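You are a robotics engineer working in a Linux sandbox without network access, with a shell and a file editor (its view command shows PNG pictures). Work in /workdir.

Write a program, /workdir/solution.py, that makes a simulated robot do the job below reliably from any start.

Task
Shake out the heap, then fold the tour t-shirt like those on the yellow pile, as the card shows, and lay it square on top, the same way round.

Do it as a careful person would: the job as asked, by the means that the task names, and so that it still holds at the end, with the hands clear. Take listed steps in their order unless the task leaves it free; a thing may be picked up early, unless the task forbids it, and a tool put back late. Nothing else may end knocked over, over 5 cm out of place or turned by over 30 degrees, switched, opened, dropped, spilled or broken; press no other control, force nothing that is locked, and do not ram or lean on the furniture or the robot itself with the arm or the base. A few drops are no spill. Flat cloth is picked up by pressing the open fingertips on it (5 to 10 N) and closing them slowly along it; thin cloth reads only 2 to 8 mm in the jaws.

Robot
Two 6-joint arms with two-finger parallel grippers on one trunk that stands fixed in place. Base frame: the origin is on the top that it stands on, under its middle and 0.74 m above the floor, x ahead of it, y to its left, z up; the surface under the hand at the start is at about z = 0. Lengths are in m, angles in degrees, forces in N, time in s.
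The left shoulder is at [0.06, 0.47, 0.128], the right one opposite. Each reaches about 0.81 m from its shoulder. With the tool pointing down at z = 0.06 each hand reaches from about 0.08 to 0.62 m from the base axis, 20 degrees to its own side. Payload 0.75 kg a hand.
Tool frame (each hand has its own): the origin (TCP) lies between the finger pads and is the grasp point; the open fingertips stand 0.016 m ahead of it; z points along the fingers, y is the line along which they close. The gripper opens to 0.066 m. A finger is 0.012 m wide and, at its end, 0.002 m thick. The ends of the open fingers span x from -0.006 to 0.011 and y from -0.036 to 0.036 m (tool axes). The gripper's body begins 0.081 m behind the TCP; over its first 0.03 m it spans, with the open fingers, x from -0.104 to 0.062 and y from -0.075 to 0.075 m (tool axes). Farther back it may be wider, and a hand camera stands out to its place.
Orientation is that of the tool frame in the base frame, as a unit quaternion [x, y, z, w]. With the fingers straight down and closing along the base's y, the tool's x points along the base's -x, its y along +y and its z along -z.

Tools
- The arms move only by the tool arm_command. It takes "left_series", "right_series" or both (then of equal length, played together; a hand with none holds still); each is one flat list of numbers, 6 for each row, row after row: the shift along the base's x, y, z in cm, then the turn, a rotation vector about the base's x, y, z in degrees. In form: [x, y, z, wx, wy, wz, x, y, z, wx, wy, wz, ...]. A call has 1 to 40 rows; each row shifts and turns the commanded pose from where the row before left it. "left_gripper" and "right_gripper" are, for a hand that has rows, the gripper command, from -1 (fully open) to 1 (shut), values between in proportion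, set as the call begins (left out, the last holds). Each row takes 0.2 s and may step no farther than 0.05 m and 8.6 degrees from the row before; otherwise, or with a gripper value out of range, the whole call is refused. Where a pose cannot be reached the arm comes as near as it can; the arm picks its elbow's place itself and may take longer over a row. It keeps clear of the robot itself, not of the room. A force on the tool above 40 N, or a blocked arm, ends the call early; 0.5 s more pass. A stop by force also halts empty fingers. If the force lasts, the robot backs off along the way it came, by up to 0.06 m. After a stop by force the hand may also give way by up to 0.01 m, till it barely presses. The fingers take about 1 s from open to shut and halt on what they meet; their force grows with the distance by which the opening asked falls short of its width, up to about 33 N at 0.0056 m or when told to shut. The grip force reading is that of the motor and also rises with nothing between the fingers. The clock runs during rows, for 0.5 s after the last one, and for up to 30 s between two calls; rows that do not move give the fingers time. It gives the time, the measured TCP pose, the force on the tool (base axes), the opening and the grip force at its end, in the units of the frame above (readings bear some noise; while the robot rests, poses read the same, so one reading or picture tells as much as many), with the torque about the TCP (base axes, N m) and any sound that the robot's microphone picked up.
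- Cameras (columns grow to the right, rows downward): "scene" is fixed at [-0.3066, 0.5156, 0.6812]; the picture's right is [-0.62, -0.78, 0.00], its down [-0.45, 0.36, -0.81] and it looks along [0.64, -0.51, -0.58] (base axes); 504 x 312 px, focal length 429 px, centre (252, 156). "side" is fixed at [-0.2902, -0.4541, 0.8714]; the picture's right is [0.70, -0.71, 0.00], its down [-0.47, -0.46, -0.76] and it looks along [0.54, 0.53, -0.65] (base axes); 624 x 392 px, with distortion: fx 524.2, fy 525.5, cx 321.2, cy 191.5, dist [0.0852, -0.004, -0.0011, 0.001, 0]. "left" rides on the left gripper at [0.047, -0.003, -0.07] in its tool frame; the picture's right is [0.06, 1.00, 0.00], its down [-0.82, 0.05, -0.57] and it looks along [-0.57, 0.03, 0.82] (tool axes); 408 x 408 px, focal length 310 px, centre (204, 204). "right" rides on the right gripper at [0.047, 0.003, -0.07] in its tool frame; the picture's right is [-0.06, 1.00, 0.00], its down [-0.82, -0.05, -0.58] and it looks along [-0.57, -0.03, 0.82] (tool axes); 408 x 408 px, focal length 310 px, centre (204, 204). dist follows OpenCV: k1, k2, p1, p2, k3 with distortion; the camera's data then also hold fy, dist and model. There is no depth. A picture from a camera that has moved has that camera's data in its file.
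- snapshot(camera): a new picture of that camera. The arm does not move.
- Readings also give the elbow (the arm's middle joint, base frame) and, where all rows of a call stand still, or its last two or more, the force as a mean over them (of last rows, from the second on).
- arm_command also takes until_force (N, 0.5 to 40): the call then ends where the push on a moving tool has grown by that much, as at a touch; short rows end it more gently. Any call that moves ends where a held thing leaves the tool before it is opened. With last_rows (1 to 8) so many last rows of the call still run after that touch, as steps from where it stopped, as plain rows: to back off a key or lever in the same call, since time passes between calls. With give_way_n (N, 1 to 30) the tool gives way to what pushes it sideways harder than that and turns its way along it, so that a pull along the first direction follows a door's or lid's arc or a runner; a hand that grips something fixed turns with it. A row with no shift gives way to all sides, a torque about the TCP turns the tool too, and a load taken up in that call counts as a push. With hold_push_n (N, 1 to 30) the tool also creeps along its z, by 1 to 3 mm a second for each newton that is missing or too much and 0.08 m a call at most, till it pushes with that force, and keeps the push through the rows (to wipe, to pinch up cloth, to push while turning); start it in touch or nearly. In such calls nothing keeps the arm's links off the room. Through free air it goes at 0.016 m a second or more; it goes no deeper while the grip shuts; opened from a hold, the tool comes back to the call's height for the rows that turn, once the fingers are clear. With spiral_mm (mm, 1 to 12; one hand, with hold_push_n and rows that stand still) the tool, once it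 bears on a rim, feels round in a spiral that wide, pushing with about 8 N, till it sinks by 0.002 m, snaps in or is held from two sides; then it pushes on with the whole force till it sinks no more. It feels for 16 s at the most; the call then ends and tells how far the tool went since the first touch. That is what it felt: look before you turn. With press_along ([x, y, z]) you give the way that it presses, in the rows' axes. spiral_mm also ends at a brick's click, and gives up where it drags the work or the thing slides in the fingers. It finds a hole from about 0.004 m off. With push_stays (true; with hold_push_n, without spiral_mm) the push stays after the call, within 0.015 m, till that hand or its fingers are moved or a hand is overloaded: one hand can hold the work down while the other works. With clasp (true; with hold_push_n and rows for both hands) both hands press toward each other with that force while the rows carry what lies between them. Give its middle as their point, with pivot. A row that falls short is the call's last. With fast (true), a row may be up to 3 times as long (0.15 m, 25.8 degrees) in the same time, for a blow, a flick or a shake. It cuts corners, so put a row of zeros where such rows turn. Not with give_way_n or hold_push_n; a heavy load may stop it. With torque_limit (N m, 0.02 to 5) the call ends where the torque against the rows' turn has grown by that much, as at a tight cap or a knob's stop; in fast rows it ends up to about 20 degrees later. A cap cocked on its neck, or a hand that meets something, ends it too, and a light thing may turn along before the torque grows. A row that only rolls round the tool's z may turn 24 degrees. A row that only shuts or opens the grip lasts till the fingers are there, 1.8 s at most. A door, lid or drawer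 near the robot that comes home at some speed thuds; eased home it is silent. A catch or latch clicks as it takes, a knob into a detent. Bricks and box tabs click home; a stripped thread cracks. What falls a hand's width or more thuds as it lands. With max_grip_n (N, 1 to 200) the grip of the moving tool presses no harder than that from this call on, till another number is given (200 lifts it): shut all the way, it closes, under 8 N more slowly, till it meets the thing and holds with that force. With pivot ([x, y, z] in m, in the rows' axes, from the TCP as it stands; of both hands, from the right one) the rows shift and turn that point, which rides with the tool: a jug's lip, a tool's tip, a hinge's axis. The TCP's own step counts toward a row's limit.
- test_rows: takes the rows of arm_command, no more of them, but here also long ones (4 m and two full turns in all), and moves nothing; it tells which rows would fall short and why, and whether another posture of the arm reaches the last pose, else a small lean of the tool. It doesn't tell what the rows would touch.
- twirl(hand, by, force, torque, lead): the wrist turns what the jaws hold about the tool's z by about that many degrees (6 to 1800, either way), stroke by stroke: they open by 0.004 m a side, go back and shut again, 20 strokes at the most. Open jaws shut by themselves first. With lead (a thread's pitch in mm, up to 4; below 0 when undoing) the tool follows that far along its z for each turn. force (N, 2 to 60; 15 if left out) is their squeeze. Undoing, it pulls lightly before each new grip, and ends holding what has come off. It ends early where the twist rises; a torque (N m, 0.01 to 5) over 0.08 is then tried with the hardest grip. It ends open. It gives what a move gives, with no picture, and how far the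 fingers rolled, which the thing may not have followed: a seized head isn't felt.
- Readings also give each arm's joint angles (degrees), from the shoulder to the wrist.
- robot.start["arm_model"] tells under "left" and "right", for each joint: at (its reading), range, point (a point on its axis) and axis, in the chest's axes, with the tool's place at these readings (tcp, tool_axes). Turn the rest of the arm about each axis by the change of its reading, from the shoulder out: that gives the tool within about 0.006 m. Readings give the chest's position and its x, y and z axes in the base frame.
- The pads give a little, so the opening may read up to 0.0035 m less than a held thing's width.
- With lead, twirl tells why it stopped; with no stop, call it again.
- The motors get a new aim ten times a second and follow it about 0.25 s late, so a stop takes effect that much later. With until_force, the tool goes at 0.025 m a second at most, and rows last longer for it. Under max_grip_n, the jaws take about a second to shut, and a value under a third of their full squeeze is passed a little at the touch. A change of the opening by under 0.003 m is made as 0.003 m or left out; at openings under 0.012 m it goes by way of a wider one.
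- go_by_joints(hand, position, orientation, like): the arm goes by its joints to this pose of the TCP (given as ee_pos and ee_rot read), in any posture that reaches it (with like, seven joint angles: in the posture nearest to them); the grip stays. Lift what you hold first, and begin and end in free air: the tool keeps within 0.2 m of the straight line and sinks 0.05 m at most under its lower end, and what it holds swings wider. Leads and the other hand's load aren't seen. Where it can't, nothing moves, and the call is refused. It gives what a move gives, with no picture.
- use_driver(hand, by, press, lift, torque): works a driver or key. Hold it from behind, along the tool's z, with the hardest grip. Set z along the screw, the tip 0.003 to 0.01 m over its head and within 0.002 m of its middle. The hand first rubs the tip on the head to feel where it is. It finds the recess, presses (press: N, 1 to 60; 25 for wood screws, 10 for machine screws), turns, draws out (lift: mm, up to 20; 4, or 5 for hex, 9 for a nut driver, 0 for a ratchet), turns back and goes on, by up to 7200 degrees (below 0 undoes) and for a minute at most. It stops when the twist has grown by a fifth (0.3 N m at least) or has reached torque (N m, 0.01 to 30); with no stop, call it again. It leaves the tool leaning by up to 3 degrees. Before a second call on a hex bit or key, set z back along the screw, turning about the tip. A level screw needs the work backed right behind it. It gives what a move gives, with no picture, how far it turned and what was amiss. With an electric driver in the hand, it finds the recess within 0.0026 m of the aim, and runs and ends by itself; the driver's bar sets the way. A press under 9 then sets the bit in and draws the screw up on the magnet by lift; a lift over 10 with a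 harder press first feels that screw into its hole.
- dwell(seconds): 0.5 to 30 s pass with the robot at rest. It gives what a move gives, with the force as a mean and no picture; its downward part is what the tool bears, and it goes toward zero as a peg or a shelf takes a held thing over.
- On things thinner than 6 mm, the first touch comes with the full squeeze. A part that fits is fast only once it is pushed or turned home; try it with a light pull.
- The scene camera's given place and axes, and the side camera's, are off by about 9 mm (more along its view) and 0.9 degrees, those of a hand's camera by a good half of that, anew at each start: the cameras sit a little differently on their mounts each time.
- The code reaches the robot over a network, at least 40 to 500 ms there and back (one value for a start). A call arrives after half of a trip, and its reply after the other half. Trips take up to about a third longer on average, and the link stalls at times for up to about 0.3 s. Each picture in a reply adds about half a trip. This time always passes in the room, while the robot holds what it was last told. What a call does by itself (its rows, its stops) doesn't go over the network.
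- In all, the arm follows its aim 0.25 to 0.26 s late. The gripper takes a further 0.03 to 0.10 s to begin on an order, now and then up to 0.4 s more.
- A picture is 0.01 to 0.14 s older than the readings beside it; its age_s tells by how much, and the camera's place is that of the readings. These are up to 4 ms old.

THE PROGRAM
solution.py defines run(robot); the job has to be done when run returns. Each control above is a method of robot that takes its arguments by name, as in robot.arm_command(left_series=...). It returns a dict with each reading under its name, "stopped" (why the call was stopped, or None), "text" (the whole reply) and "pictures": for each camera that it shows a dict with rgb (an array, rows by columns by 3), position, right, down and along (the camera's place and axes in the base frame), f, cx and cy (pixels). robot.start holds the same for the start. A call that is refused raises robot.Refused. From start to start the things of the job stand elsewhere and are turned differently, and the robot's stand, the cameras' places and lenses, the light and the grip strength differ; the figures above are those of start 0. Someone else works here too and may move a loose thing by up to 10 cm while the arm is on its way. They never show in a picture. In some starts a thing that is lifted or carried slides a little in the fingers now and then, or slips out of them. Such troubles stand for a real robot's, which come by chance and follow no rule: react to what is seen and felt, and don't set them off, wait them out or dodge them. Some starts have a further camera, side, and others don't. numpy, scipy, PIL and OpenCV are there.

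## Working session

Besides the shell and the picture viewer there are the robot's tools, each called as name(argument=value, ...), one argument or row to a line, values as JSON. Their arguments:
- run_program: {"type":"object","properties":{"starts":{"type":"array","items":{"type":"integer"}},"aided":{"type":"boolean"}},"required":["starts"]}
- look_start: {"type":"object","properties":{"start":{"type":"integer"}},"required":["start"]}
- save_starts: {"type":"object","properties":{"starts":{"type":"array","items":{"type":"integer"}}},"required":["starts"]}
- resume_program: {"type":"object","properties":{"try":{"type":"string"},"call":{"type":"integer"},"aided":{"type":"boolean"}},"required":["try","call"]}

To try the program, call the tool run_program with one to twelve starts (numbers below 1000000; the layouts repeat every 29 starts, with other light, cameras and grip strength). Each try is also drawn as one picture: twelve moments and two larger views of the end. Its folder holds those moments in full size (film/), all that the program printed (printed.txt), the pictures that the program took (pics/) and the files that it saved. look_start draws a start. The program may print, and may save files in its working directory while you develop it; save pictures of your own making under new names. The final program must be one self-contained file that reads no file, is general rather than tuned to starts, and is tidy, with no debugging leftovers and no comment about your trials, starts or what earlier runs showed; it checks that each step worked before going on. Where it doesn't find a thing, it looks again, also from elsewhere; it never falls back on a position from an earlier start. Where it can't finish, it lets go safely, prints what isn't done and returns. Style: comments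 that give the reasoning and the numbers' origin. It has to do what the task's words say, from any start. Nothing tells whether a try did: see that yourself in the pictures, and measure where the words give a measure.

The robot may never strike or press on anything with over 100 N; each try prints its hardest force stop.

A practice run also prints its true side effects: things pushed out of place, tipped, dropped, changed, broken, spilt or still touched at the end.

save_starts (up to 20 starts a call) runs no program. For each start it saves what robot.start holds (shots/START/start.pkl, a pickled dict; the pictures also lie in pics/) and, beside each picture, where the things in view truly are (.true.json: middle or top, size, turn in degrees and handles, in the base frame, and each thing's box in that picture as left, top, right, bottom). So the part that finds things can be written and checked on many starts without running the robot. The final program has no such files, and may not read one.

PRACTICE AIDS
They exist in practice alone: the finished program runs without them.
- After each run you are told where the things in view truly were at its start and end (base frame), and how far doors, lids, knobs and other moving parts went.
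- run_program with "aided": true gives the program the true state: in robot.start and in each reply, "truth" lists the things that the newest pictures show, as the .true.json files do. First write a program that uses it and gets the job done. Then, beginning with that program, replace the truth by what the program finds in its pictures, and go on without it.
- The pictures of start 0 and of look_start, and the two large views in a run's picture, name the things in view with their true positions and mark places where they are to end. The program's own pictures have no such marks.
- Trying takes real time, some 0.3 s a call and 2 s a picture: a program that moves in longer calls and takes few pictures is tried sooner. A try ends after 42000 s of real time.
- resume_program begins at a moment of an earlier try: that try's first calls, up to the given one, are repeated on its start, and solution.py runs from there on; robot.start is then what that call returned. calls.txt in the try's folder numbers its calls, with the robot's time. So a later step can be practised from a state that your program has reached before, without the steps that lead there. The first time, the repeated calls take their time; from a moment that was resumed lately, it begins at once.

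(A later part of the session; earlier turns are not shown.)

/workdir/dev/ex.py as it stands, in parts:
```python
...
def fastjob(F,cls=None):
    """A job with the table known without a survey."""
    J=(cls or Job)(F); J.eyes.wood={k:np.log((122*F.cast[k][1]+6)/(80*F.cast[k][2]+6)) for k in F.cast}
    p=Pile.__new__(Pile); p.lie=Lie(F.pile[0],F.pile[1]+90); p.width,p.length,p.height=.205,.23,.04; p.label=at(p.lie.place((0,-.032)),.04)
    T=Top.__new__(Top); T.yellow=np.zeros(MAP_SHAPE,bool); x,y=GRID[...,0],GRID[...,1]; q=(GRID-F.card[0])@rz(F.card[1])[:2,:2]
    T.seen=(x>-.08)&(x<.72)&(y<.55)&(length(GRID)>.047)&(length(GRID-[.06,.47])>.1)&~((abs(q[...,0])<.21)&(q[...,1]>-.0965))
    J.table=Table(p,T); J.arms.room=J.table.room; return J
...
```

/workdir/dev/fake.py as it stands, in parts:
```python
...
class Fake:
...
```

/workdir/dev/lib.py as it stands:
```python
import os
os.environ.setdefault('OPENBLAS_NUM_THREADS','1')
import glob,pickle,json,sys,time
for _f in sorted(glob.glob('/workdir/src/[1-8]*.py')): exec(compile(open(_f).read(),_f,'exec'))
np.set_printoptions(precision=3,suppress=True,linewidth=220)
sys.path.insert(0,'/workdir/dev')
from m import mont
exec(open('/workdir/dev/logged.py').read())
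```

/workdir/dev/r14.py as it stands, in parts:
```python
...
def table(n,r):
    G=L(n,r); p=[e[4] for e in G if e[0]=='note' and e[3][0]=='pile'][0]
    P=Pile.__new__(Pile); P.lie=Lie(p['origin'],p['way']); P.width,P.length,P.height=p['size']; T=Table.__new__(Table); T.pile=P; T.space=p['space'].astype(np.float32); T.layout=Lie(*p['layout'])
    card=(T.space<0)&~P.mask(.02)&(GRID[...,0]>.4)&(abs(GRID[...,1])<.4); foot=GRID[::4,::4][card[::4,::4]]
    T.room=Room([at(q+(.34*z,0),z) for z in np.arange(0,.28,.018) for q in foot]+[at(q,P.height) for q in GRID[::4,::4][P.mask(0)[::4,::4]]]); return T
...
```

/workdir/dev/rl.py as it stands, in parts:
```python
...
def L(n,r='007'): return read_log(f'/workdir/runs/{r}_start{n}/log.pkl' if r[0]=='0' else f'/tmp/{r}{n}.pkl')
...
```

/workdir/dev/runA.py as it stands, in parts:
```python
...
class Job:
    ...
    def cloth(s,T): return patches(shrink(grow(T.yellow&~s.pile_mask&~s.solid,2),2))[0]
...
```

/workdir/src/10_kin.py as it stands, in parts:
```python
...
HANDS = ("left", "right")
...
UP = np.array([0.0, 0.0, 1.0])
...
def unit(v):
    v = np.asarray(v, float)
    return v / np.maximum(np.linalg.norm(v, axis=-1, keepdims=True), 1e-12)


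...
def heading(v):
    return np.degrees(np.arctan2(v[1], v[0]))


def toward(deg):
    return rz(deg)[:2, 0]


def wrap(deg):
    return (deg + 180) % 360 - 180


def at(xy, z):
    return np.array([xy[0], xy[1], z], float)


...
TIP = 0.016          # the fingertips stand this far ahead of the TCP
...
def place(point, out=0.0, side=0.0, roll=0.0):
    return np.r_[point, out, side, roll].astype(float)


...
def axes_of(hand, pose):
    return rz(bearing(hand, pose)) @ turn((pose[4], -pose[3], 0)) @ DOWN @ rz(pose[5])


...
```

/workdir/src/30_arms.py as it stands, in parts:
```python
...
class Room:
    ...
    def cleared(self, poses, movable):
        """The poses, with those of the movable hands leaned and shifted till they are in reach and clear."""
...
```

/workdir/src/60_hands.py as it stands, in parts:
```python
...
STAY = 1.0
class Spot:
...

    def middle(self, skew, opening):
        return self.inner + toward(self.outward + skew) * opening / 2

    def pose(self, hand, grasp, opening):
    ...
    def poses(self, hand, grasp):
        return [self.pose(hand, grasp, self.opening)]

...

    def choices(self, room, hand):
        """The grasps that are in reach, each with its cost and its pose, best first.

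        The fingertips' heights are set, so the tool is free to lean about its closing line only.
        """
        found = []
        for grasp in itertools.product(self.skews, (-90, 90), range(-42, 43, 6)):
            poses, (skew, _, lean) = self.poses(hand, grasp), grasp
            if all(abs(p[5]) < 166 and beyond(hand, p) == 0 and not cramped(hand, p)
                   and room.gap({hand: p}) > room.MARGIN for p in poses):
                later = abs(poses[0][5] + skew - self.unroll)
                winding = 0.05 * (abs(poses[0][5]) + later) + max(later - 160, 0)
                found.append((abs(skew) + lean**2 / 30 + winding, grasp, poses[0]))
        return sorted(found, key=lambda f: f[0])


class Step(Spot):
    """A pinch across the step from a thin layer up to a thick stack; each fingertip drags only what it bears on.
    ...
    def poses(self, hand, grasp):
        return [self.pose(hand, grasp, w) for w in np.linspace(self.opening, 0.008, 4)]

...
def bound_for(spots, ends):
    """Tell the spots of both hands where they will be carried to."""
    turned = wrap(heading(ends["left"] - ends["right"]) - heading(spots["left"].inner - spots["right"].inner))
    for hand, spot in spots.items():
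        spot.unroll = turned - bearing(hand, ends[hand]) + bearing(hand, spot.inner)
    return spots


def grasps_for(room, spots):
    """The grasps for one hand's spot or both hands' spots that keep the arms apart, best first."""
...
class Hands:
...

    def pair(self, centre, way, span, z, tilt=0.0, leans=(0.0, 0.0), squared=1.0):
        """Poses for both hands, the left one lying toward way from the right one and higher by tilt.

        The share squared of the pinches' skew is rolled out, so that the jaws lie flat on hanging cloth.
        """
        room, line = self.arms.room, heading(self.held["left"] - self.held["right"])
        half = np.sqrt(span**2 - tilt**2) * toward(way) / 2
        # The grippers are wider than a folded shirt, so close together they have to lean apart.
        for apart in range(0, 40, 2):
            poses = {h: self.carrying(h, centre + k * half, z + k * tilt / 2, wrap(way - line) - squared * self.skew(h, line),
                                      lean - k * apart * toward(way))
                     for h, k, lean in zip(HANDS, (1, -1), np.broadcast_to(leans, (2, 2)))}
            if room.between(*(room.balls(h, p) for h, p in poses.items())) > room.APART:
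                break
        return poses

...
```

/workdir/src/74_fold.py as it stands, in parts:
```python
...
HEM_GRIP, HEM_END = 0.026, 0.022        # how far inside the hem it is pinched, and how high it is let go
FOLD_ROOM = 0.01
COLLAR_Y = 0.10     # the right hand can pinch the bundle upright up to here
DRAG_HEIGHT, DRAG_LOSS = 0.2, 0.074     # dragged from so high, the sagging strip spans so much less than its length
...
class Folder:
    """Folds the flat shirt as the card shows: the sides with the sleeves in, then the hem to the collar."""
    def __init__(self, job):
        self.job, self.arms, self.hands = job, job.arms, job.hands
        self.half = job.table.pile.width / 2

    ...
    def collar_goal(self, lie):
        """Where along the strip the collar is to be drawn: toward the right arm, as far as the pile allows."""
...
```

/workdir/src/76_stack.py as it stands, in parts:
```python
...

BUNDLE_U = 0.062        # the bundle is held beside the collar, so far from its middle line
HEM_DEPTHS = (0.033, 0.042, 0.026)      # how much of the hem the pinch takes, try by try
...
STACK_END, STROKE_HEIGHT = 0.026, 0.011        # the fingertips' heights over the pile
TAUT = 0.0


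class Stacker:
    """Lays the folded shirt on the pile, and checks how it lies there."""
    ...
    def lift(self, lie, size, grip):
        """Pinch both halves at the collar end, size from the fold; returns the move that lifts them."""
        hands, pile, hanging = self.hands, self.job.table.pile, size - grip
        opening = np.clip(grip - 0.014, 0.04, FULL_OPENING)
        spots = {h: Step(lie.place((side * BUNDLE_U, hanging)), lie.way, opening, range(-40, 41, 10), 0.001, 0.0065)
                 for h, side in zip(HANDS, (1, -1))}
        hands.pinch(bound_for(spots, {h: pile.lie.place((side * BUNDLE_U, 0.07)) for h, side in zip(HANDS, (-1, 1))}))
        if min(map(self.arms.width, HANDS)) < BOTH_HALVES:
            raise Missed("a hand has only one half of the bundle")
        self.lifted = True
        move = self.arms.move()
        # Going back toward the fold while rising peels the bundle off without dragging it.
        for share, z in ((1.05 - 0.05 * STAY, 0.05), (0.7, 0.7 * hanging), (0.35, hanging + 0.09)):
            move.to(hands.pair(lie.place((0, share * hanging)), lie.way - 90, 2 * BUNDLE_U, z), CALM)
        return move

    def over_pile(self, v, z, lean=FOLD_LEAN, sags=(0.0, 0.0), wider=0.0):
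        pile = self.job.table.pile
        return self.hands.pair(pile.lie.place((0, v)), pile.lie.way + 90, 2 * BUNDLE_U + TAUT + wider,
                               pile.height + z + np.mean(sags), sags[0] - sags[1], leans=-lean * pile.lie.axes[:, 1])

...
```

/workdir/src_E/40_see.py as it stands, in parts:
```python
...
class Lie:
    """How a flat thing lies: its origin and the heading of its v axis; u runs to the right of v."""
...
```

```bash
cd /workdir; cat > dev/ed.py <<'E'
def sub(f,*pairs):
    p='/workdir/src/'+f; s=open(p).read()
    for a,b in pairs:
        assert s.count(a)==1,(f,a,s.count(a)); s=s.replace(a,b)
    open(p,'w').write(s)
def between(f,a,b,new):
    p='/workdir/src/'+f; s=open(p).read(); i=s.index(a); j=s.index(b,i) if b else len(s); open(p,'w').write(s[:i]+new+s[j:])
E
cd dev; python3 - <<'E'
from ed import *
sub('60_hands.py',
('''    def choices(self, room''','''    def cost(self, skew, lean, axes):
        return abs(skew) + lean**2 / 30

    def choices(self, room'''),
('found.append((abs(skew) + lean**2 / 30 + winding, grasp, poses[0]))','found.append((self.cost(skew, lean, axes_of(hand, poses[0])) + winding, grasp, poses[0]))'),
('''    def middle(self, skew, opening):
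        return super().middle(0, self.opening) - STAY * toward(self.outward + skew) * (self.opening - opening) / 2
''','''    def __init__(self, inner, outward, opening, slant):
        super().__init__(inner, outward, opening, range(-40, 41, 10), 0.001, 0.0065)
        self.slant = slant

    def middle(self, skew, opening):
        return super().middle(skew, STAY * opening + (1 - STAY) * self.opening)

    def cost(self, skew, lean, axes):
        """Skew and lean add up to the slant at which the fingers will stand on the hanging cloth."""
        slant = skew - np.degrees(np.arcsin(axes[:2, 2] @ toward(self.outward + 90)))
        return abs(slant - self.slant) + super().cost(skew, lean, axes) / 2
'''),
('leans=(0.0, 0.0), squared=1.0):','leans=(0.0, 0.0), squared=1.0, least_apart=0):'),
('for apart in range(0, 40, 2):','for apart in range(least_apart, 40, 2):'))
sub('76_stack.py',
('BUNDLE_U = 0.062 ','BUNDLE_U = 0.058 '),
('TAUT = 0.0\n','''TAUT = 0.004
# Over the pile the fingers lean toward each other: 20 degrees or more, and the left ones up to 45 to reach so far.
# Cloth that was pinched less slanted than that is twisted toward the middle, which bunches the collar.
SLANT = {"left": -48, "right": 32}
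'''),
('np.clip(grip - 0.014,','np.clip(grip - 0.012,'),
('opening, range(-40, 41, 10), 0.001, 0.0065)','opening, SLANT[h])'),
('''                               pile.height + z + np.mean(sags), sags[0] - sags[1], leans=-lean * pile.lie.axes[:, 1])''',
'''                               pile.height + z + np.mean(sags), sags[0] - sags[1], -lean * pile.lie.axes[:, 1], least_apart=20)'''))
sub('74_fold.py',('FOLD_ROOM = 0.01\n','FOLD_ROOM = 0.018\n'))
E
cat > g2.py <<'E'
# skews and twists of the stack pinch over all layouts
from ex import *
import lib
def one(n):
    F=Fake(n,flat=((.27,-.05),90,1)); J=fastjob(F); L=J.table.layout; D=Folder(J); S=Stacker(J); o='%2d'%n
    v=D.collar_goal(L); lie=Lie(L.place((0,v-.251)),L.way); pile=J.table.pile
    sp={h:Step(lie.place((s*BUNDLE_U,.18)),lie.way,.059,SLANT[h]) for h,s in zip(HANDS,(1,-1))}
    sp=bound_for(sp,{h:pile.lie.place((s*BUNDLE_U,.07)) for h,s in zip(HANDS,(-1,1))})
    g=next(grasps_for(J.arms.room,sp),None); o+=' c(%.2f %.3f)'%(*L.place((0,v)),)
    if not g: return o
    H=J.hands; H.pinched={h:sp[h].poses(h,g[h])[-1] for h in HANDS}; H.held={h:(p[:3]+TIP*axes_of(h,p)[:,2])[:2] for h,p in H.pinched.items()}; l=pile.lie
    Ps=[J.arms.room.cleared(S.over_pile(*a),HANDS) for a in((-.125,.22),(.07,.026))]
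    for h,k in zip(HANDS,(1,-1)):
        way=lie.way; R0=axes_of(h,H.pinched[h]); cl=unit(R0[:2,1]); cl*=np.sign(cl@toward(way)); s=wrap(heading(cl)-way)
        out=at(toward(way-90)*k,0); m=-toward(way); m3=at(m-cl*(m@cl),0)+UP*(m@cl); mt=R0.T@m3
        o+=' | %s sk %3.0f ap %3.0f'%(h[0],s,-np.degrees(np.arcsin(R0[:,2]@out)))
        for P in Ps:
            R1=axes_of(h,P[h]); out1=at(-k*l.axes[:,0],0); o+=' (ap%3.0f tw%4.0f pl%4.0f)'%(-np.degrees(np.arcsin(R1[:,2]@out1)),-np.degrees(np.arcsin((R1@mt)@out1)),np.degrees(np.arcsin(R1[:,1]@out1)))
    return o
with mp.Pool(2) as p: print('\n'.join(p.map(one,[n for n in range(29) if n!=22])))
E
python3 g2.py
```

```text
 0 c(0.28 0.100) | l sk -20 ap  27 (ap 25 tw -20 pl -18) (ap 24 tw -22 pl -11) | r sk  20 ap  16 (ap 20 tw -13 pl   7) (ap 26 tw  -8 pl   8)
 1 c(0.29 0.110) | l sk -40 ap  13 (ap 49 tw   2 pl  10) (ap 66 tw  19 pl  -0) | r sk  20 ap  16 (ap 19 tw -14 pl   8) (ap 20 tw -13 pl   6)
 2 c(0.30 0.100) | l sk -40 ap  13 (ap 41 tw  -4 pl  27) (ap 48 tw   0 pl  14) | r sk  20 ap  16 (ap 20 tw -14 pl   7) (ap 20 tw -13 pl   6)
 3 c(0.28 0.105) | l sk -40 ap  13 (ap 40 tw  -6 pl  22) (ap 51 tw   4 pl  13) | r sk  20 ap  16 (ap 20 tw -13 pl   7) (ap 20 tw -13 pl   7)
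 4 c(0.30 0.120) | l sk -20 ap  27 (ap 38 tw  -8 pl -19) (ap 33 tw -13 pl -14) | r sk  20 ap  16 (ap 21 tw -12 pl   5) (ap 20 tw -14 pl   7)
 5 c(0.33 0.100) | l sk -30 ap  17 (ap 28 tw -16 pl -13) (ap 24 tw -20 pl -10) | r sk  10 ap  26 (ap 21 tw -15 pl   7) (ap 25 tw -11 pl  10)
 6 c(0.32 0.170) | l sk -30 ap  22 (ap 27 tw -23 pl -12) (ap 24 tw -26 pl -11) | r sk  20 ap  32 (ap 20 tw -31 pl   8) (ap 23 tw -28 pl  10)
 7 c(0.30 0.110) | l sk -40 ap  13 (ap 36 tw -10 pl  24) (ap 43 tw  -4 pl  13) | r sk  20 ap  16 (ap 19 tw -14 pl   7) (ap 20 tw -13 pl   6)
 8 c(0.27 0.154) | l sk -30 ap  22 (ap 32 tw -17 pl -16) (ap 25 tw -25 pl -11) | r sk  10 ap  26 (ap 21 tw -14 pl   7) (ap 23 tw -12 pl  10)
 9 c(0.34 0.100) | l sk -30 ap  17 (ap 29 tw -15 pl -13) (ap 24 tw -20 pl -10) | r sk  10 ap  26 (ap 21 tw -15 pl   7) (ap 25 tw -11 pl  10)
10 c(0.33 0.150) | l sk -40 ap  13 (ap 35 tw -13 pl  12) (ap 52 tw   4 pl   9) | r sk  10 ap  32 (ap 19 tw -22 pl   9) (ap 20 tw -22 pl   9)
11 c(0.32 0.170) | l sk -30 ap  22 (ap 30 tw -20 pl -14) (ap 24 tw -26 pl -11) | r sk  20 ap  32 (ap 21 tw -30 pl   8) (ap 25 tw -27 pl  11)
12 c(0.28 0.140) | l sk -20 ap  27 (ap 35 tw -10 pl -22) (ap 24 tw -22 pl -12) | r sk  20 ap  16 (ap 39 tw   4 pl  16) (ap 24 tw  -9 pl  10)
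13 c(0.33 0.150) | l sk -40 ap  13 (ap 34 tw -14 pl  15) (ap 48 tw   0 pl  11) | r sk  10 ap  26 (ap 20 tw -16 pl   8) (ap 20 tw -16 pl   8)
14 c(0.30 0.140) | l sk -30 ap  22 (ap 37 tw -12 pl -21) (ap 24 tw -26 pl -11) | r sk  20 ap  21 (ap 41 tw   0 pl  15) (ap 24 tw -15 pl  10)
15 c(0.33 0.100) | l sk -30 ap  17 (ap 26 tw -18 pl -12) (ap 24 tw -20 pl -10) | r sk  10 ap  26 (ap 22 tw -13 pl   8) (ap 25 tw -11 pl  10)
16 c(0.31 0.150) | l sk -30 ap  22 (ap 28 tw -22 pl -13) (ap 24 tw -26 pl -11) | r sk  20 ap  27 (ap 20 tw -26 pl   8) (ap 25 tw -20 pl  10)
17 c(0.32 0.165) | l sk -30 ap  22 (ap 30 tw -20 pl -14) (ap 24 tw -26 pl -11) | r sk  10 ap  38 (ap 21 tw -26 pl   9) (ap 25 tw -22 pl  12)
18 c(0.30 0.150) | l sk -30 ap  22 (ap 32 tw -18 pl -16) (ap 24 tw -26 pl -11) | r sk  20 ap  21 (ap 21 tw -18 pl   6) (ap 25 tw -15 pl  10)
19 c(0.31 0.150) | l sk -30 ap  22 (ap 30 tw -19 pl -14) (ap 29 tw -20 pl -12) | r sk  20 ap  27 (ap 20 tw -25 pl   7) (ap 20 tw -26 pl   8)
20 c(0.27 0.100) | l sk -20 ap  27 (ap 40 tw  -5 pl -19) (ap 42 tw  -3 pl -16) | r sk  20 ap  16 (ap 20 tw -13 pl   6) (ap 20 tw -13 pl   6)
21 c(0.32 0.135) | l sk -30 ap  22 (ap 33 tw -16 pl -16) (ap 25 tw -25 pl -11) | r sk  20 ap  21 (ap 21 tw -19 pl   7) (ap 23 tw -16 pl   9)
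23 c(0.33 0.100) | l sk -30 ap  17 (ap 24 tw -20 pl -10) (ap 24 tw -20 pl -10) | r sk  10 ap  26 (ap 25 tw -11 pl  10) (ap 25 tw -11 pl  10)
24 c(0.31 0.160) | l sk -30 ap  22 (ap 30 tw -20 pl -15) (ap 24 tw -26 pl -11) | r sk  20 ap  27 (ap 21 tw -24 pl   7) (ap 25 tw -21 pl  10)
25 c(0.31 0.135) | l sk -30 ap  22 (ap 37 tw -12 pl -21) (ap 24 tw -26 pl -11) | r sk  10 ap  26 (ap 39 tw   2 pl  18) (ap 25 tw -11 pl  11)
26 c(0.32 0.125) | l sk -20 ap  27 (ap 38 tw  -8 pl -19) (ap 35 tw -10 pl -15) | r sk  20 ap  16 (ap 21 tw -12 pl   5) (ap 19 tw -14 pl   7)
27 c(0.30 0.140) | l sk -30 ap  22 (ap 35 tw -15 pl -18) (ap 24 tw -26 pl -11) | r sk  20 ap  21 (ap 29 tw -11 pl  14) (ap 25 tw -15 pl  10)
28 c(0.30 0.180) | l sk -30 ap  22 (ap 22 tw -26 pl  25) (ap 24 tw -25 pl  10) | r sk  30 ap  32 (ap 20 tw -41 pl   9) (ap 20 tw -42 pl   9)
```

```bash
cd /workdir/dev; cat > r34.py <<'E'
# twist of the held patches between pinch and release: hem fold and side folds
from rl import *
for r,N in eval(sys.argv[1]):
  for n in N:
    G=L(n,r); stage=None; sp=None
    for k,t,w,a,rep in G:
        if k!='note': continue
        if a[0]=='look' and a[1]!='drag': stage=a[1]
        if a[0]=='spots': sp=rep['spots']; st=stage
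        if a[0]=='pinch': pn=rep
        if a[0]=='release' and sp and len(sp)==2 and st==sys.argv[2]:
            tips=lambda P:{h:(P[h][:3]+TIP*axes_of(h,P[h])[:,2]) for h in HANDS}
            a0,a1=tips(pn['pose']),tips(rep['pose']); l0,l1=(at(unit((x['left']-x['right'])[:2]),0) for x in(a0,a1)); o=''
            for h,k in zip(HANDS,(1,-1)):
                way=heading(l0)+90; way+=180*(toward(way)@toward(sp[h]['outward'])<0)
                R0=axes_of(h,pn['pose'][h]); cl=unit(R0[:2,1]); cl*=np.sign(cl@toward(way)); s=wrap(heading(cl)-way)
                m=-toward(way); m3=at(m-cl*(m@cl),0)+UP*(m@cl); mt=R0.T@m3; R1=axes_of(h,rep['pose'][h])
                o+=' | %s skew %3.0f apart %3.0f > apart %3.0f back %3.0f twist in %3.0f plane %3.0f'%(h[0],s,-np.degrees(np.arcsin(R0[:,2]@l0*k)),-np.degrees(np.arcsin(R1[:,2]@l1*k)),np.degrees(np.arcsin(R1[:2,2]@toward(way))),-np.degrees(np.arcsin((R1@mt)@l1*k)),np.degrees(np.arcsin(R1[:,1]@l1*k)))
            print(r,n,'t%.0f'%t,o); sp=None
E
python3 r34.py "[('021',[34,39,45,36,54])]" side1; python3 r34.py "[('021',[34,39,45,36,54])]" side-1; python3 r34.py "[('021',[34,39,45,36,54])]" spread
```

```text
021 34 t183  | l skew   4 apart   6 > apart   6 back  27 twist in   4 plane   1 | r skew   4 apart   6 > apart -17 back -18 twist in -27 plane  -3
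021 39 t171  | l skew   5 apart  -0 > apart   2 back  29 twist in   7 plane   0 | r skew   5 apart   6 > apart -22 back -20 twist in -32 plane  -4
021 45 t214  | l skew   4 apart   6 > apart   1 back  31 twist in  -1 plane  -0 | r skew   4 apart   0 > apart -22 back -16 twist in -25 plane  -3
021 36 t321  | l skew   2 apart   6 > apart  13 back  27 twist in   9 plane   3 | r skew   2 apart   6 > apart -12 back   2 twist in -20 plane  -0
021 54 t269  | l skew -16 apart  18 > apart  23 back  17 twist in -11 plane  -6 | r skew  14 apart   6 > apart  -8 back  -2 twist in -29 plane  -0
021 34 t164  | l skew  16 apart   0 > apart  -1 back  33 twist in -16 plane -11 | r skew  16 apart   0 > apart  -6 back  43 twist in  10 plane  -5
021 39 t150  | l skew  16 apart   0 > apart   1 back  34 twist in -14 plane  -9 | r skew -44 apart  13 > apart -12 back  45 twist in -34 plane  56
021 45 t191  | l skew  15 apart   0 > apart   2 back  36 twist in -12 plane  -8 | r skew   0 apart   6 > apart  -8 back  44 twist in -14 plane  11
021 36 t296  | l skew  16 apart   0 > apart   2 back  35 twist in -14 plane  -9 | r skew  16 apart   0 > apart  -6 back  43 twist in  10 plane  -5
021 54 t246  | l skew  19 apart   6 > apart  10 back  43 twist in -15 plane  -7 | r skew  19 apart   0 > apart  -8 back  42 twist in  11 plane  -5
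021 34 t111  | l skew  -1 apart   0 > apart   0 back   0 twist in   1 plane   0 | r skew  -1 apart  18 > apart   2 back   1 twist in -17 plane  -0
021 34 t133  | l skew   1 apart   0 > apart   0 back  -0 twist in   1 plane   0 | r skew   1 apart   0 > apart   0 back  -0 twist in  -1 plane   0
021 34 t149  | l skew -16 apart   0 > apart   8 back  44 twist in  -8 plane   6 | r skew -16 apart   0 > apart  -7 back  43 twist in   9 plane   4
021 39 t116  | l skew   0 apart   0 > apart   0 back   0 twist in  -0 plane   0 | r skew -30 apart  16 > apart   7 back   4 twist in -41 plane  -0
021 39 t133  | l skew -20 apart  -6 > apart  10 back  43 twist in  -4 plane   7 | r skew -20 apart   0 > apart  -2 back  38 twist in  17 plane   8
021 45 t124  | l skew  -1 apart   0 > apart   0 back   0 twist in   1 plane   0 | r skew -16 apart  12 > apart   4 back   2 twist in -23 plane  -0
021 45 t150  | l skew   0 apart   0 > apart   0 back   0 twist in  -0 plane  -0 | r skew   0 apart   6 > apart   1 back   0 twist in  -5 plane  -0
021 45 t172  | l skew -18 apart  -6 > apart   9 back  43 twist in  -3 plane   7 | r skew -18 apart   0 > apart  -7 back  42 twist in  12 plane   5
021 36 t129  | l skew  -0 apart   0 > apart   0 back   0 twist in   0 plane   0 | r skew  -0 apart  18 > apart   0 back   0 twist in -18 plane   0
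021 36 t155  | l skew   0 apart   0 > apart   0 back   0 twist in  -0 plane  -0 | r skew -15 apart   6 > apart   0 back   0 twist in -21 plane   0
021 36 t180  | l skew   0 apart   0 > apart   0 back   0 twist in  -0 plane   0 | r skew -15 apart   6 > apart   0 back   0 twist in -21 plane   0
021 36 t206  | l skew   0 apart   0 > apart   0 back   0 twist in  -0 plane   0 | r skew -30 apart  10 > apart   0 back   0 twist in -42 plane   0
021 36 t232  | l skew   0 apart   0 > apart   0 back   0 twist in  -0 plane   0 | r skew -15 apart  12 > apart   0 back   0 twist in -27 plane  -0
021 36 t258  | l skew   1 apart   0 > apart   0 back   0 twist in  -1 plane   0 | r skew -29 apart  10 > apart   0 back   0 twist in -41 plane   0
021 36 t277  | l skew -17 apart   0 > apart   9 back  43 twist in  -8 plane   6 | r skew -17 apart   0 > apart  -6 back  43 twist in  11 plane   5
021 54 t119  | l skew   0 apart -24 > apart   0 back  -0 twist in  24 plane  -0 | r skew   0 apart  -0 > apart   4 back  -5 twist in   4 plane  -0
021 54 t142  | l skew  -1 apart   0 > apart   0 back  -0 twist in  -1 plane  -0 | r skew  -1 apart   0 > apart   2 back  -2 twist in   2 plane  -0
021 54 t165  | l skew   0 apart   0 > apart   0 back   0 twist in  -0 plane   0 | r skew -15 apart   6 > apart   1 back   1 twist in -20 plane  -0
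021 54 t188  | l skew   1 apart   6 > apart   0 back   0 twist in  -7 plane  -0 | r skew   1 apart   6 > apart   0 back   0 twist in  -5 plane  -0
021 54 t212  | l skew   1 apart   0 > apart   0 back   0 twist in  -1 plane   0 | r skew   1 apart   6 > apart   0 back   0 twist in  -5 plane  -0
021 54 t229  | l skew -16 apart   0 > apart   8 back  44 twist in  -7 plane   6 | r skew -16 apart   0 > apart  -7 back  43 twist in   9 plane   4
```

```bash
cd /workdir; ls; ls dev src runs; wc -l src/*.py; cat dev/goE.py; cat dev/build.py; cat dev/logged.py
```

```text
dev
old
pics
runs
shots
solution.py
src
src_B
src_C
src_D
src_E
src_E0
src_scoop
st
start0
view
dev:
ba0.py
ba1.py
build.py
cal_run.py
card.py
cloth.py
cmp.py
col.py
cov.py
cov2.py
crop.py
d1.py
d2.py
dims.py
ds.py
dur.py
e1.py
ed.py
ex.py
f1.py
f2.py
f3.py
fake.py
g1.py
g2.py
goA.py
goB.py
goC.py
goD.py
goE.py
goS.py
hang.py
jit.py
k1.py
kin.py
lay.py
lib.py
logged.py
m.py
many.py
mkstate.py
mont.py
o1.py
o2.py
o3.py
p1.py
p2.py
p3.py
p4.py
p5.py
pick.py
pile0.py
pile1.py
prof.py
q.py
q2.py
q3.py
q4.py
r1.py
r10.py
r11.py
r12.py
r13.py
r14.py
r15.py
r16.py
r17.py
r2.py
r20.py
r21.py
r22.py
r23.py
r24.py
r25.py
r26.py
r27.py
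r28.py
r29.py
r3.py
r30.py
r31.py
r32.py
r33.py
r34.py
r4.py
r5.py
r6.py
r7.py
r8.py
r9.py
rl.py
runA.py
s1.py
sag.py
sheet.py
st.py
surv.py
sv.py
t1.py
t2.py
t3.py
t4.py
t5.py
tips.py
top.py
tops.py
tryA.py
tryB.py
x0.py
x1.py
x2.py
x3.py
xe.py
xh.py
xh2.py
xt.py
xt2.py
xv.py
xw.py
zoom.py

runs:
003_start22
004_start3
005_start3
006_start0
006_start1
006_start11
006_start12
006_start14
006_start18
006_start21
006_start23
006_start28
006_start5
006_start8
006_start9
007_start0
007_start1
007_start11
007_start18
007_start2
007_start21
007_start28
007_start3
007_start4
007_start5
007_start6
007_start8
008_start0
008_start11
008_start18
008_start21
008_start28
008_start8
009_start0
009_start1
009_start11
009_start18
009_start2
009_start21
009_start23
009_start28
009_start3
009_start5
009_start6
009_start8
010_start0
010_start1
010_start11
010_start18
010_start2
010_start21
010_start23
010_start28
010_start3
010_start5
010_start6
010_start8
011_start0
011_start1
011_start11
011_start18
011_start2
011_start21
011_start23
011_start28
011_start3
011_start4
011_start6
011_start8
012_start1
013_start1
014_start21
015_start21
016_start21
017_start21
018_start21
019_start21
020_start0
020_start28
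021_start29
021_start34
021_start36
021_start39
021_start41
021_start42
021_start43
021_start45
021_start46
021_start49
021_start54
021_start57

src:
10_kin.py
20_cam.py
30_arms.py
40_see.py
50_table.py
60_hands.py
70_job.py
72_spread.py
74_fold.py
76_stack.py
78_run.py
  173 src/10_kin.py
  242 src/20_cam.py
  223 src/30_arms.py
  253 src/40_see.py
   76 src/50_table.py
  231 src/60_hands.py
  129 src/70_job.py
  288 src/72_spread.py
  119 src/74_fold.py
   98 src/76_stack.py
   42 src/78_run.py
 1874 total
W_={'HEM_END':.03,'HEM_GRIP':.032}; LO={'STACK_END':.022}
LANES={29:{},57:W_,34:LO,36:{**W_,**LO},39:{},41:W_,42:LO,43:{**W_,**LO},45:{},46:W_,49:LO,54:{**W_,**LO}}
def mm(x): return (np.asarray(x)*1e3).round().astype(int).tolist()
def after(cls,name,fn,before=None):
    f=getattr(cls,name)
    def w(s,*a,**k):
        if before: before(s,*a)
        r=f(s,*a,**k)
        if fn: fn(s,r,*a)
        return r
    setattr(cls,name,w)
def watch(J,R):
    """notes and extra pictures"""
    H,A,E=J.hands,J.arms,J.eyes; pinch,let_go=H.pinch,H.let_go; J.stage='spread'; J.why=0; tr=lambda:R.truth.get('tour t-shirt')
    def stage(n): return lambda *a:setattr(J,'stage',n if isinstance(n,str) else n(*a))
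    def pinch2(spots):
        if J.why: R.note('say',J.why); J.why=0
        R.note('spots',spots={h:vars(s) for h,s in spots.items()})
        try: pinch(spots)
        finally: R.note('pinch',w={h:A.width(h) for h in spots},pose=dict(A.pose))
        if J.stage in('hem','stack','mend'): E.snap(*spots)
    def let_go2(hs=HANDS,sweep=None):
        if any(A.holds(h) for h in HANDS):
            R.note('release',w={h:A.width(h) for h in HANDS},pose=dict(A.pose))
            if J.stage in('hem','stack','mend'): E.snap(*HANDS,*E.fixed)
        let_go(hs,sweep)
    H.pinch,H.let_go=pinch2,let_go2
    def looked(s,r,*a):
        if J.fresh:
            if J.stage!='spread': E.snap(*E.fixed)
            R.note('look',J.stage,truth=tr())
    after(Job,'overview',looked,lambda s,*a:setattr(J,'fresh',J.last_look[0] is not A.reply))
    after(Job,'look_past_right_hand',lambda *a:R.note('look','keep',truth=tr()))
    def surveyed(*a):
        p=J.table.pile; R.note('cal',fit=J.fit,errors=A.calibration.errors,wood=E.wood)
        R.note('pile',origin=p.lie.origin,way=p.lie.way,size=(p.width,p.length,p.height),label=p.label,layout=(J.table.layout.origin,J.table.layout.way),truth=dict(R.truth),space=J.table.space.astype(np.float16))
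    after(Job,'survey',surveyed)
    after(Job,'print_near',lambda s,r,*a:R.note('label',label=r[1],n=len(r[0])))
    after(Job,'check_pile',lambda s,r:R.note('say','pile%d'%r))
    after(Job,'troubled',lambda s,r,x:(R.note('trouble',text=str(x)),setattr(J,'stage','spread')))
    after(Spread,'__init__',lambda s,*a:R.note('spread',matched=s.matched,rec=s.recognised,up=s.face_up,lie=(s.lie.origin,s.lie.way),area=area(s.patch.mask),showing=s.showing,flat=s.roughness()<1,rough=s.roughness()))
    after(Oblong,'__init__',lambda s,*a:(R.note('lie',lie=(s.lie.origin,s.lie.way),size=s.length,widths=s.widths),R.note('say','O%d%s'%(s.length*1e3,mm(s.widths[::4])))))
    for k in('by_a_side','by_a_sleeve','by_a_tip','take_back'): after(Spreader,k,None,lambda *a,k=k:setattr(J,'why',k[5:]))
    after(Spreader,'trail',lambda s,r,*a:(R.note('look','trail',truth=tr(),held=s.laid[0]),R.note('say','%d'%(1e3*length(r.inner-s.laid[0])))))
    after(Folder,'fold_side',stage(lambda s,r,g,side:'side%d'%side))
    after(Folder,'strip',stage('hem'))
    after(Folder,'collar_found',lambda s,r,st,g:(R.note('look','drag',truth=tr(),pose=dict(A.pose),collar=r,guess=g.origin),R.note('say','c%s'%mm(g.local(r)))))
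    after(Stacker,'lift',None,stage('stack'))
    after(Spreader,'lay_by_ends',None,lambda s,a:R.note('say','ENDS%d'%(a*1e3)))
    after(Arms,'in_reach',lambda s,r,*a:r or R.note('say','nr'))
    after(Stacker,'hanging',lambda *a:(E.snap(*E.fixed),R.note('look','hang',truth=tr(),pose=dict(A.pose),w={h:A.width(h) for h in HANDS})))
    f=Stacker.misses
    def misses(s):
        try: r=f(s)
        except Trouble as x:
            if STOP: raise TimeoutError(str(x))
            raise
        finally: E.snap(*E.fixed); R.note('look','end',truth=tr(),all=dict(R.truth))
        R.note('say','off%s th%d out%s'%(mm(r[0]),r[1]*1e3,mm(r[2])))
        if STOP: raise TimeoutError('stacked')
        return r
    Stacker.misses=misses
    def step(s,seen):
        if R.t>TMAX: raise TimeoutError('tmax')
    after(Spreader,'step',None,step)
STOP,TMAX,SLACK=True,300,.012
def job(R):
    J=Job(R); watch(J,R)
    try: work(J); R.note('say','DONE')
    except (Trouble,TimeoutError) as x: R.note('say','END '+str(x))
def run(robot):
    import traceback
    cv2.setNumThreads(1)
    R=Logged(robot); R.until=time.time()+165*60; V=LANES.get(int(os.getcwd().split('start')[-1].split('_')[0]),{}); globals().update(V); R.note('variant',V=V)
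    try: job(R)
    except Exception: R.note('error',text=traceback.format_exc())
# usage: build.py runfile  -> solution.py (dev build)
import glob,sys
s=''.join(open(f).read()+'\n\n' for f in sorted(glob.glob('/workdir/src/[1-8]*.py')))
s+=open('/workdir/dev/logged.py').read()+''.join(open('/workdir/dev/'+f).read() for f in sys.argv[1:])
s='import os\nos.environ.setdefault("OPENBLAS_NUM_THREADS","1")\n'+s
open('/workdir/solution.py','w').write(s); compile(s,'s','exec')
import os,pickle,time
class Logged:
    """Wraps the robot: every call goes to log.pkl (a stream of pickles)."""
    def __init__(s,robot,path='log.pkl'):
        s.r=robot; s.start=robot.start; s.Refused=robot.Refused; s.f=open(path,'wb'); s.truth={}; s.t=0; s.until=1e18; s.put('start',{},robot.start)
    def put(s,kind,args,r):
        s.t=r.get('time_s',s.t); r=dict(r)
        for t in r.get('truth') or []:
            k=t['name']
            if not(k.startswith('folded') and t['centre'][2]<.02): s.truth[k]=t
        r['pictures']={k:{**p,'rgb':cv2.imencode('.jpg',np.ascontiguousarray(p['rgb']),[1,98,cv2.IMWRITE_JPEG_SAMPLING_FACTOR,cv2.IMWRITE_JPEG_SAMPLING_FACTOR_444])[1]} for k,p in (r.get('pictures') or {}).items()}
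        pickle.dump((kind,s.t,time.time(),args,r),s.f); s.f.flush()
    def note(s,*a,**k):
        pickle.dump(('note',s.t,time.time(),a,k),s.f); s.f.flush()
    def __getattr__(s,name):
        fn=getattr(s.r,name)
        def call(**k):
            if time.time()>s.until: raise TimeoutError('wall')
            r=fn(**k); s.put(name,k,r); return r
        return call
def read_log(path):
    f=open(path,'rb'); o=[]
    while True:
        try: e=pickle.load(f)
        except Exception: return o
        if e[0]!='note':
            for p in e[4]['pictures'].values(): p['rgb']=cv2.imdecode(p['rgb'],1)
        o.append(e)
```

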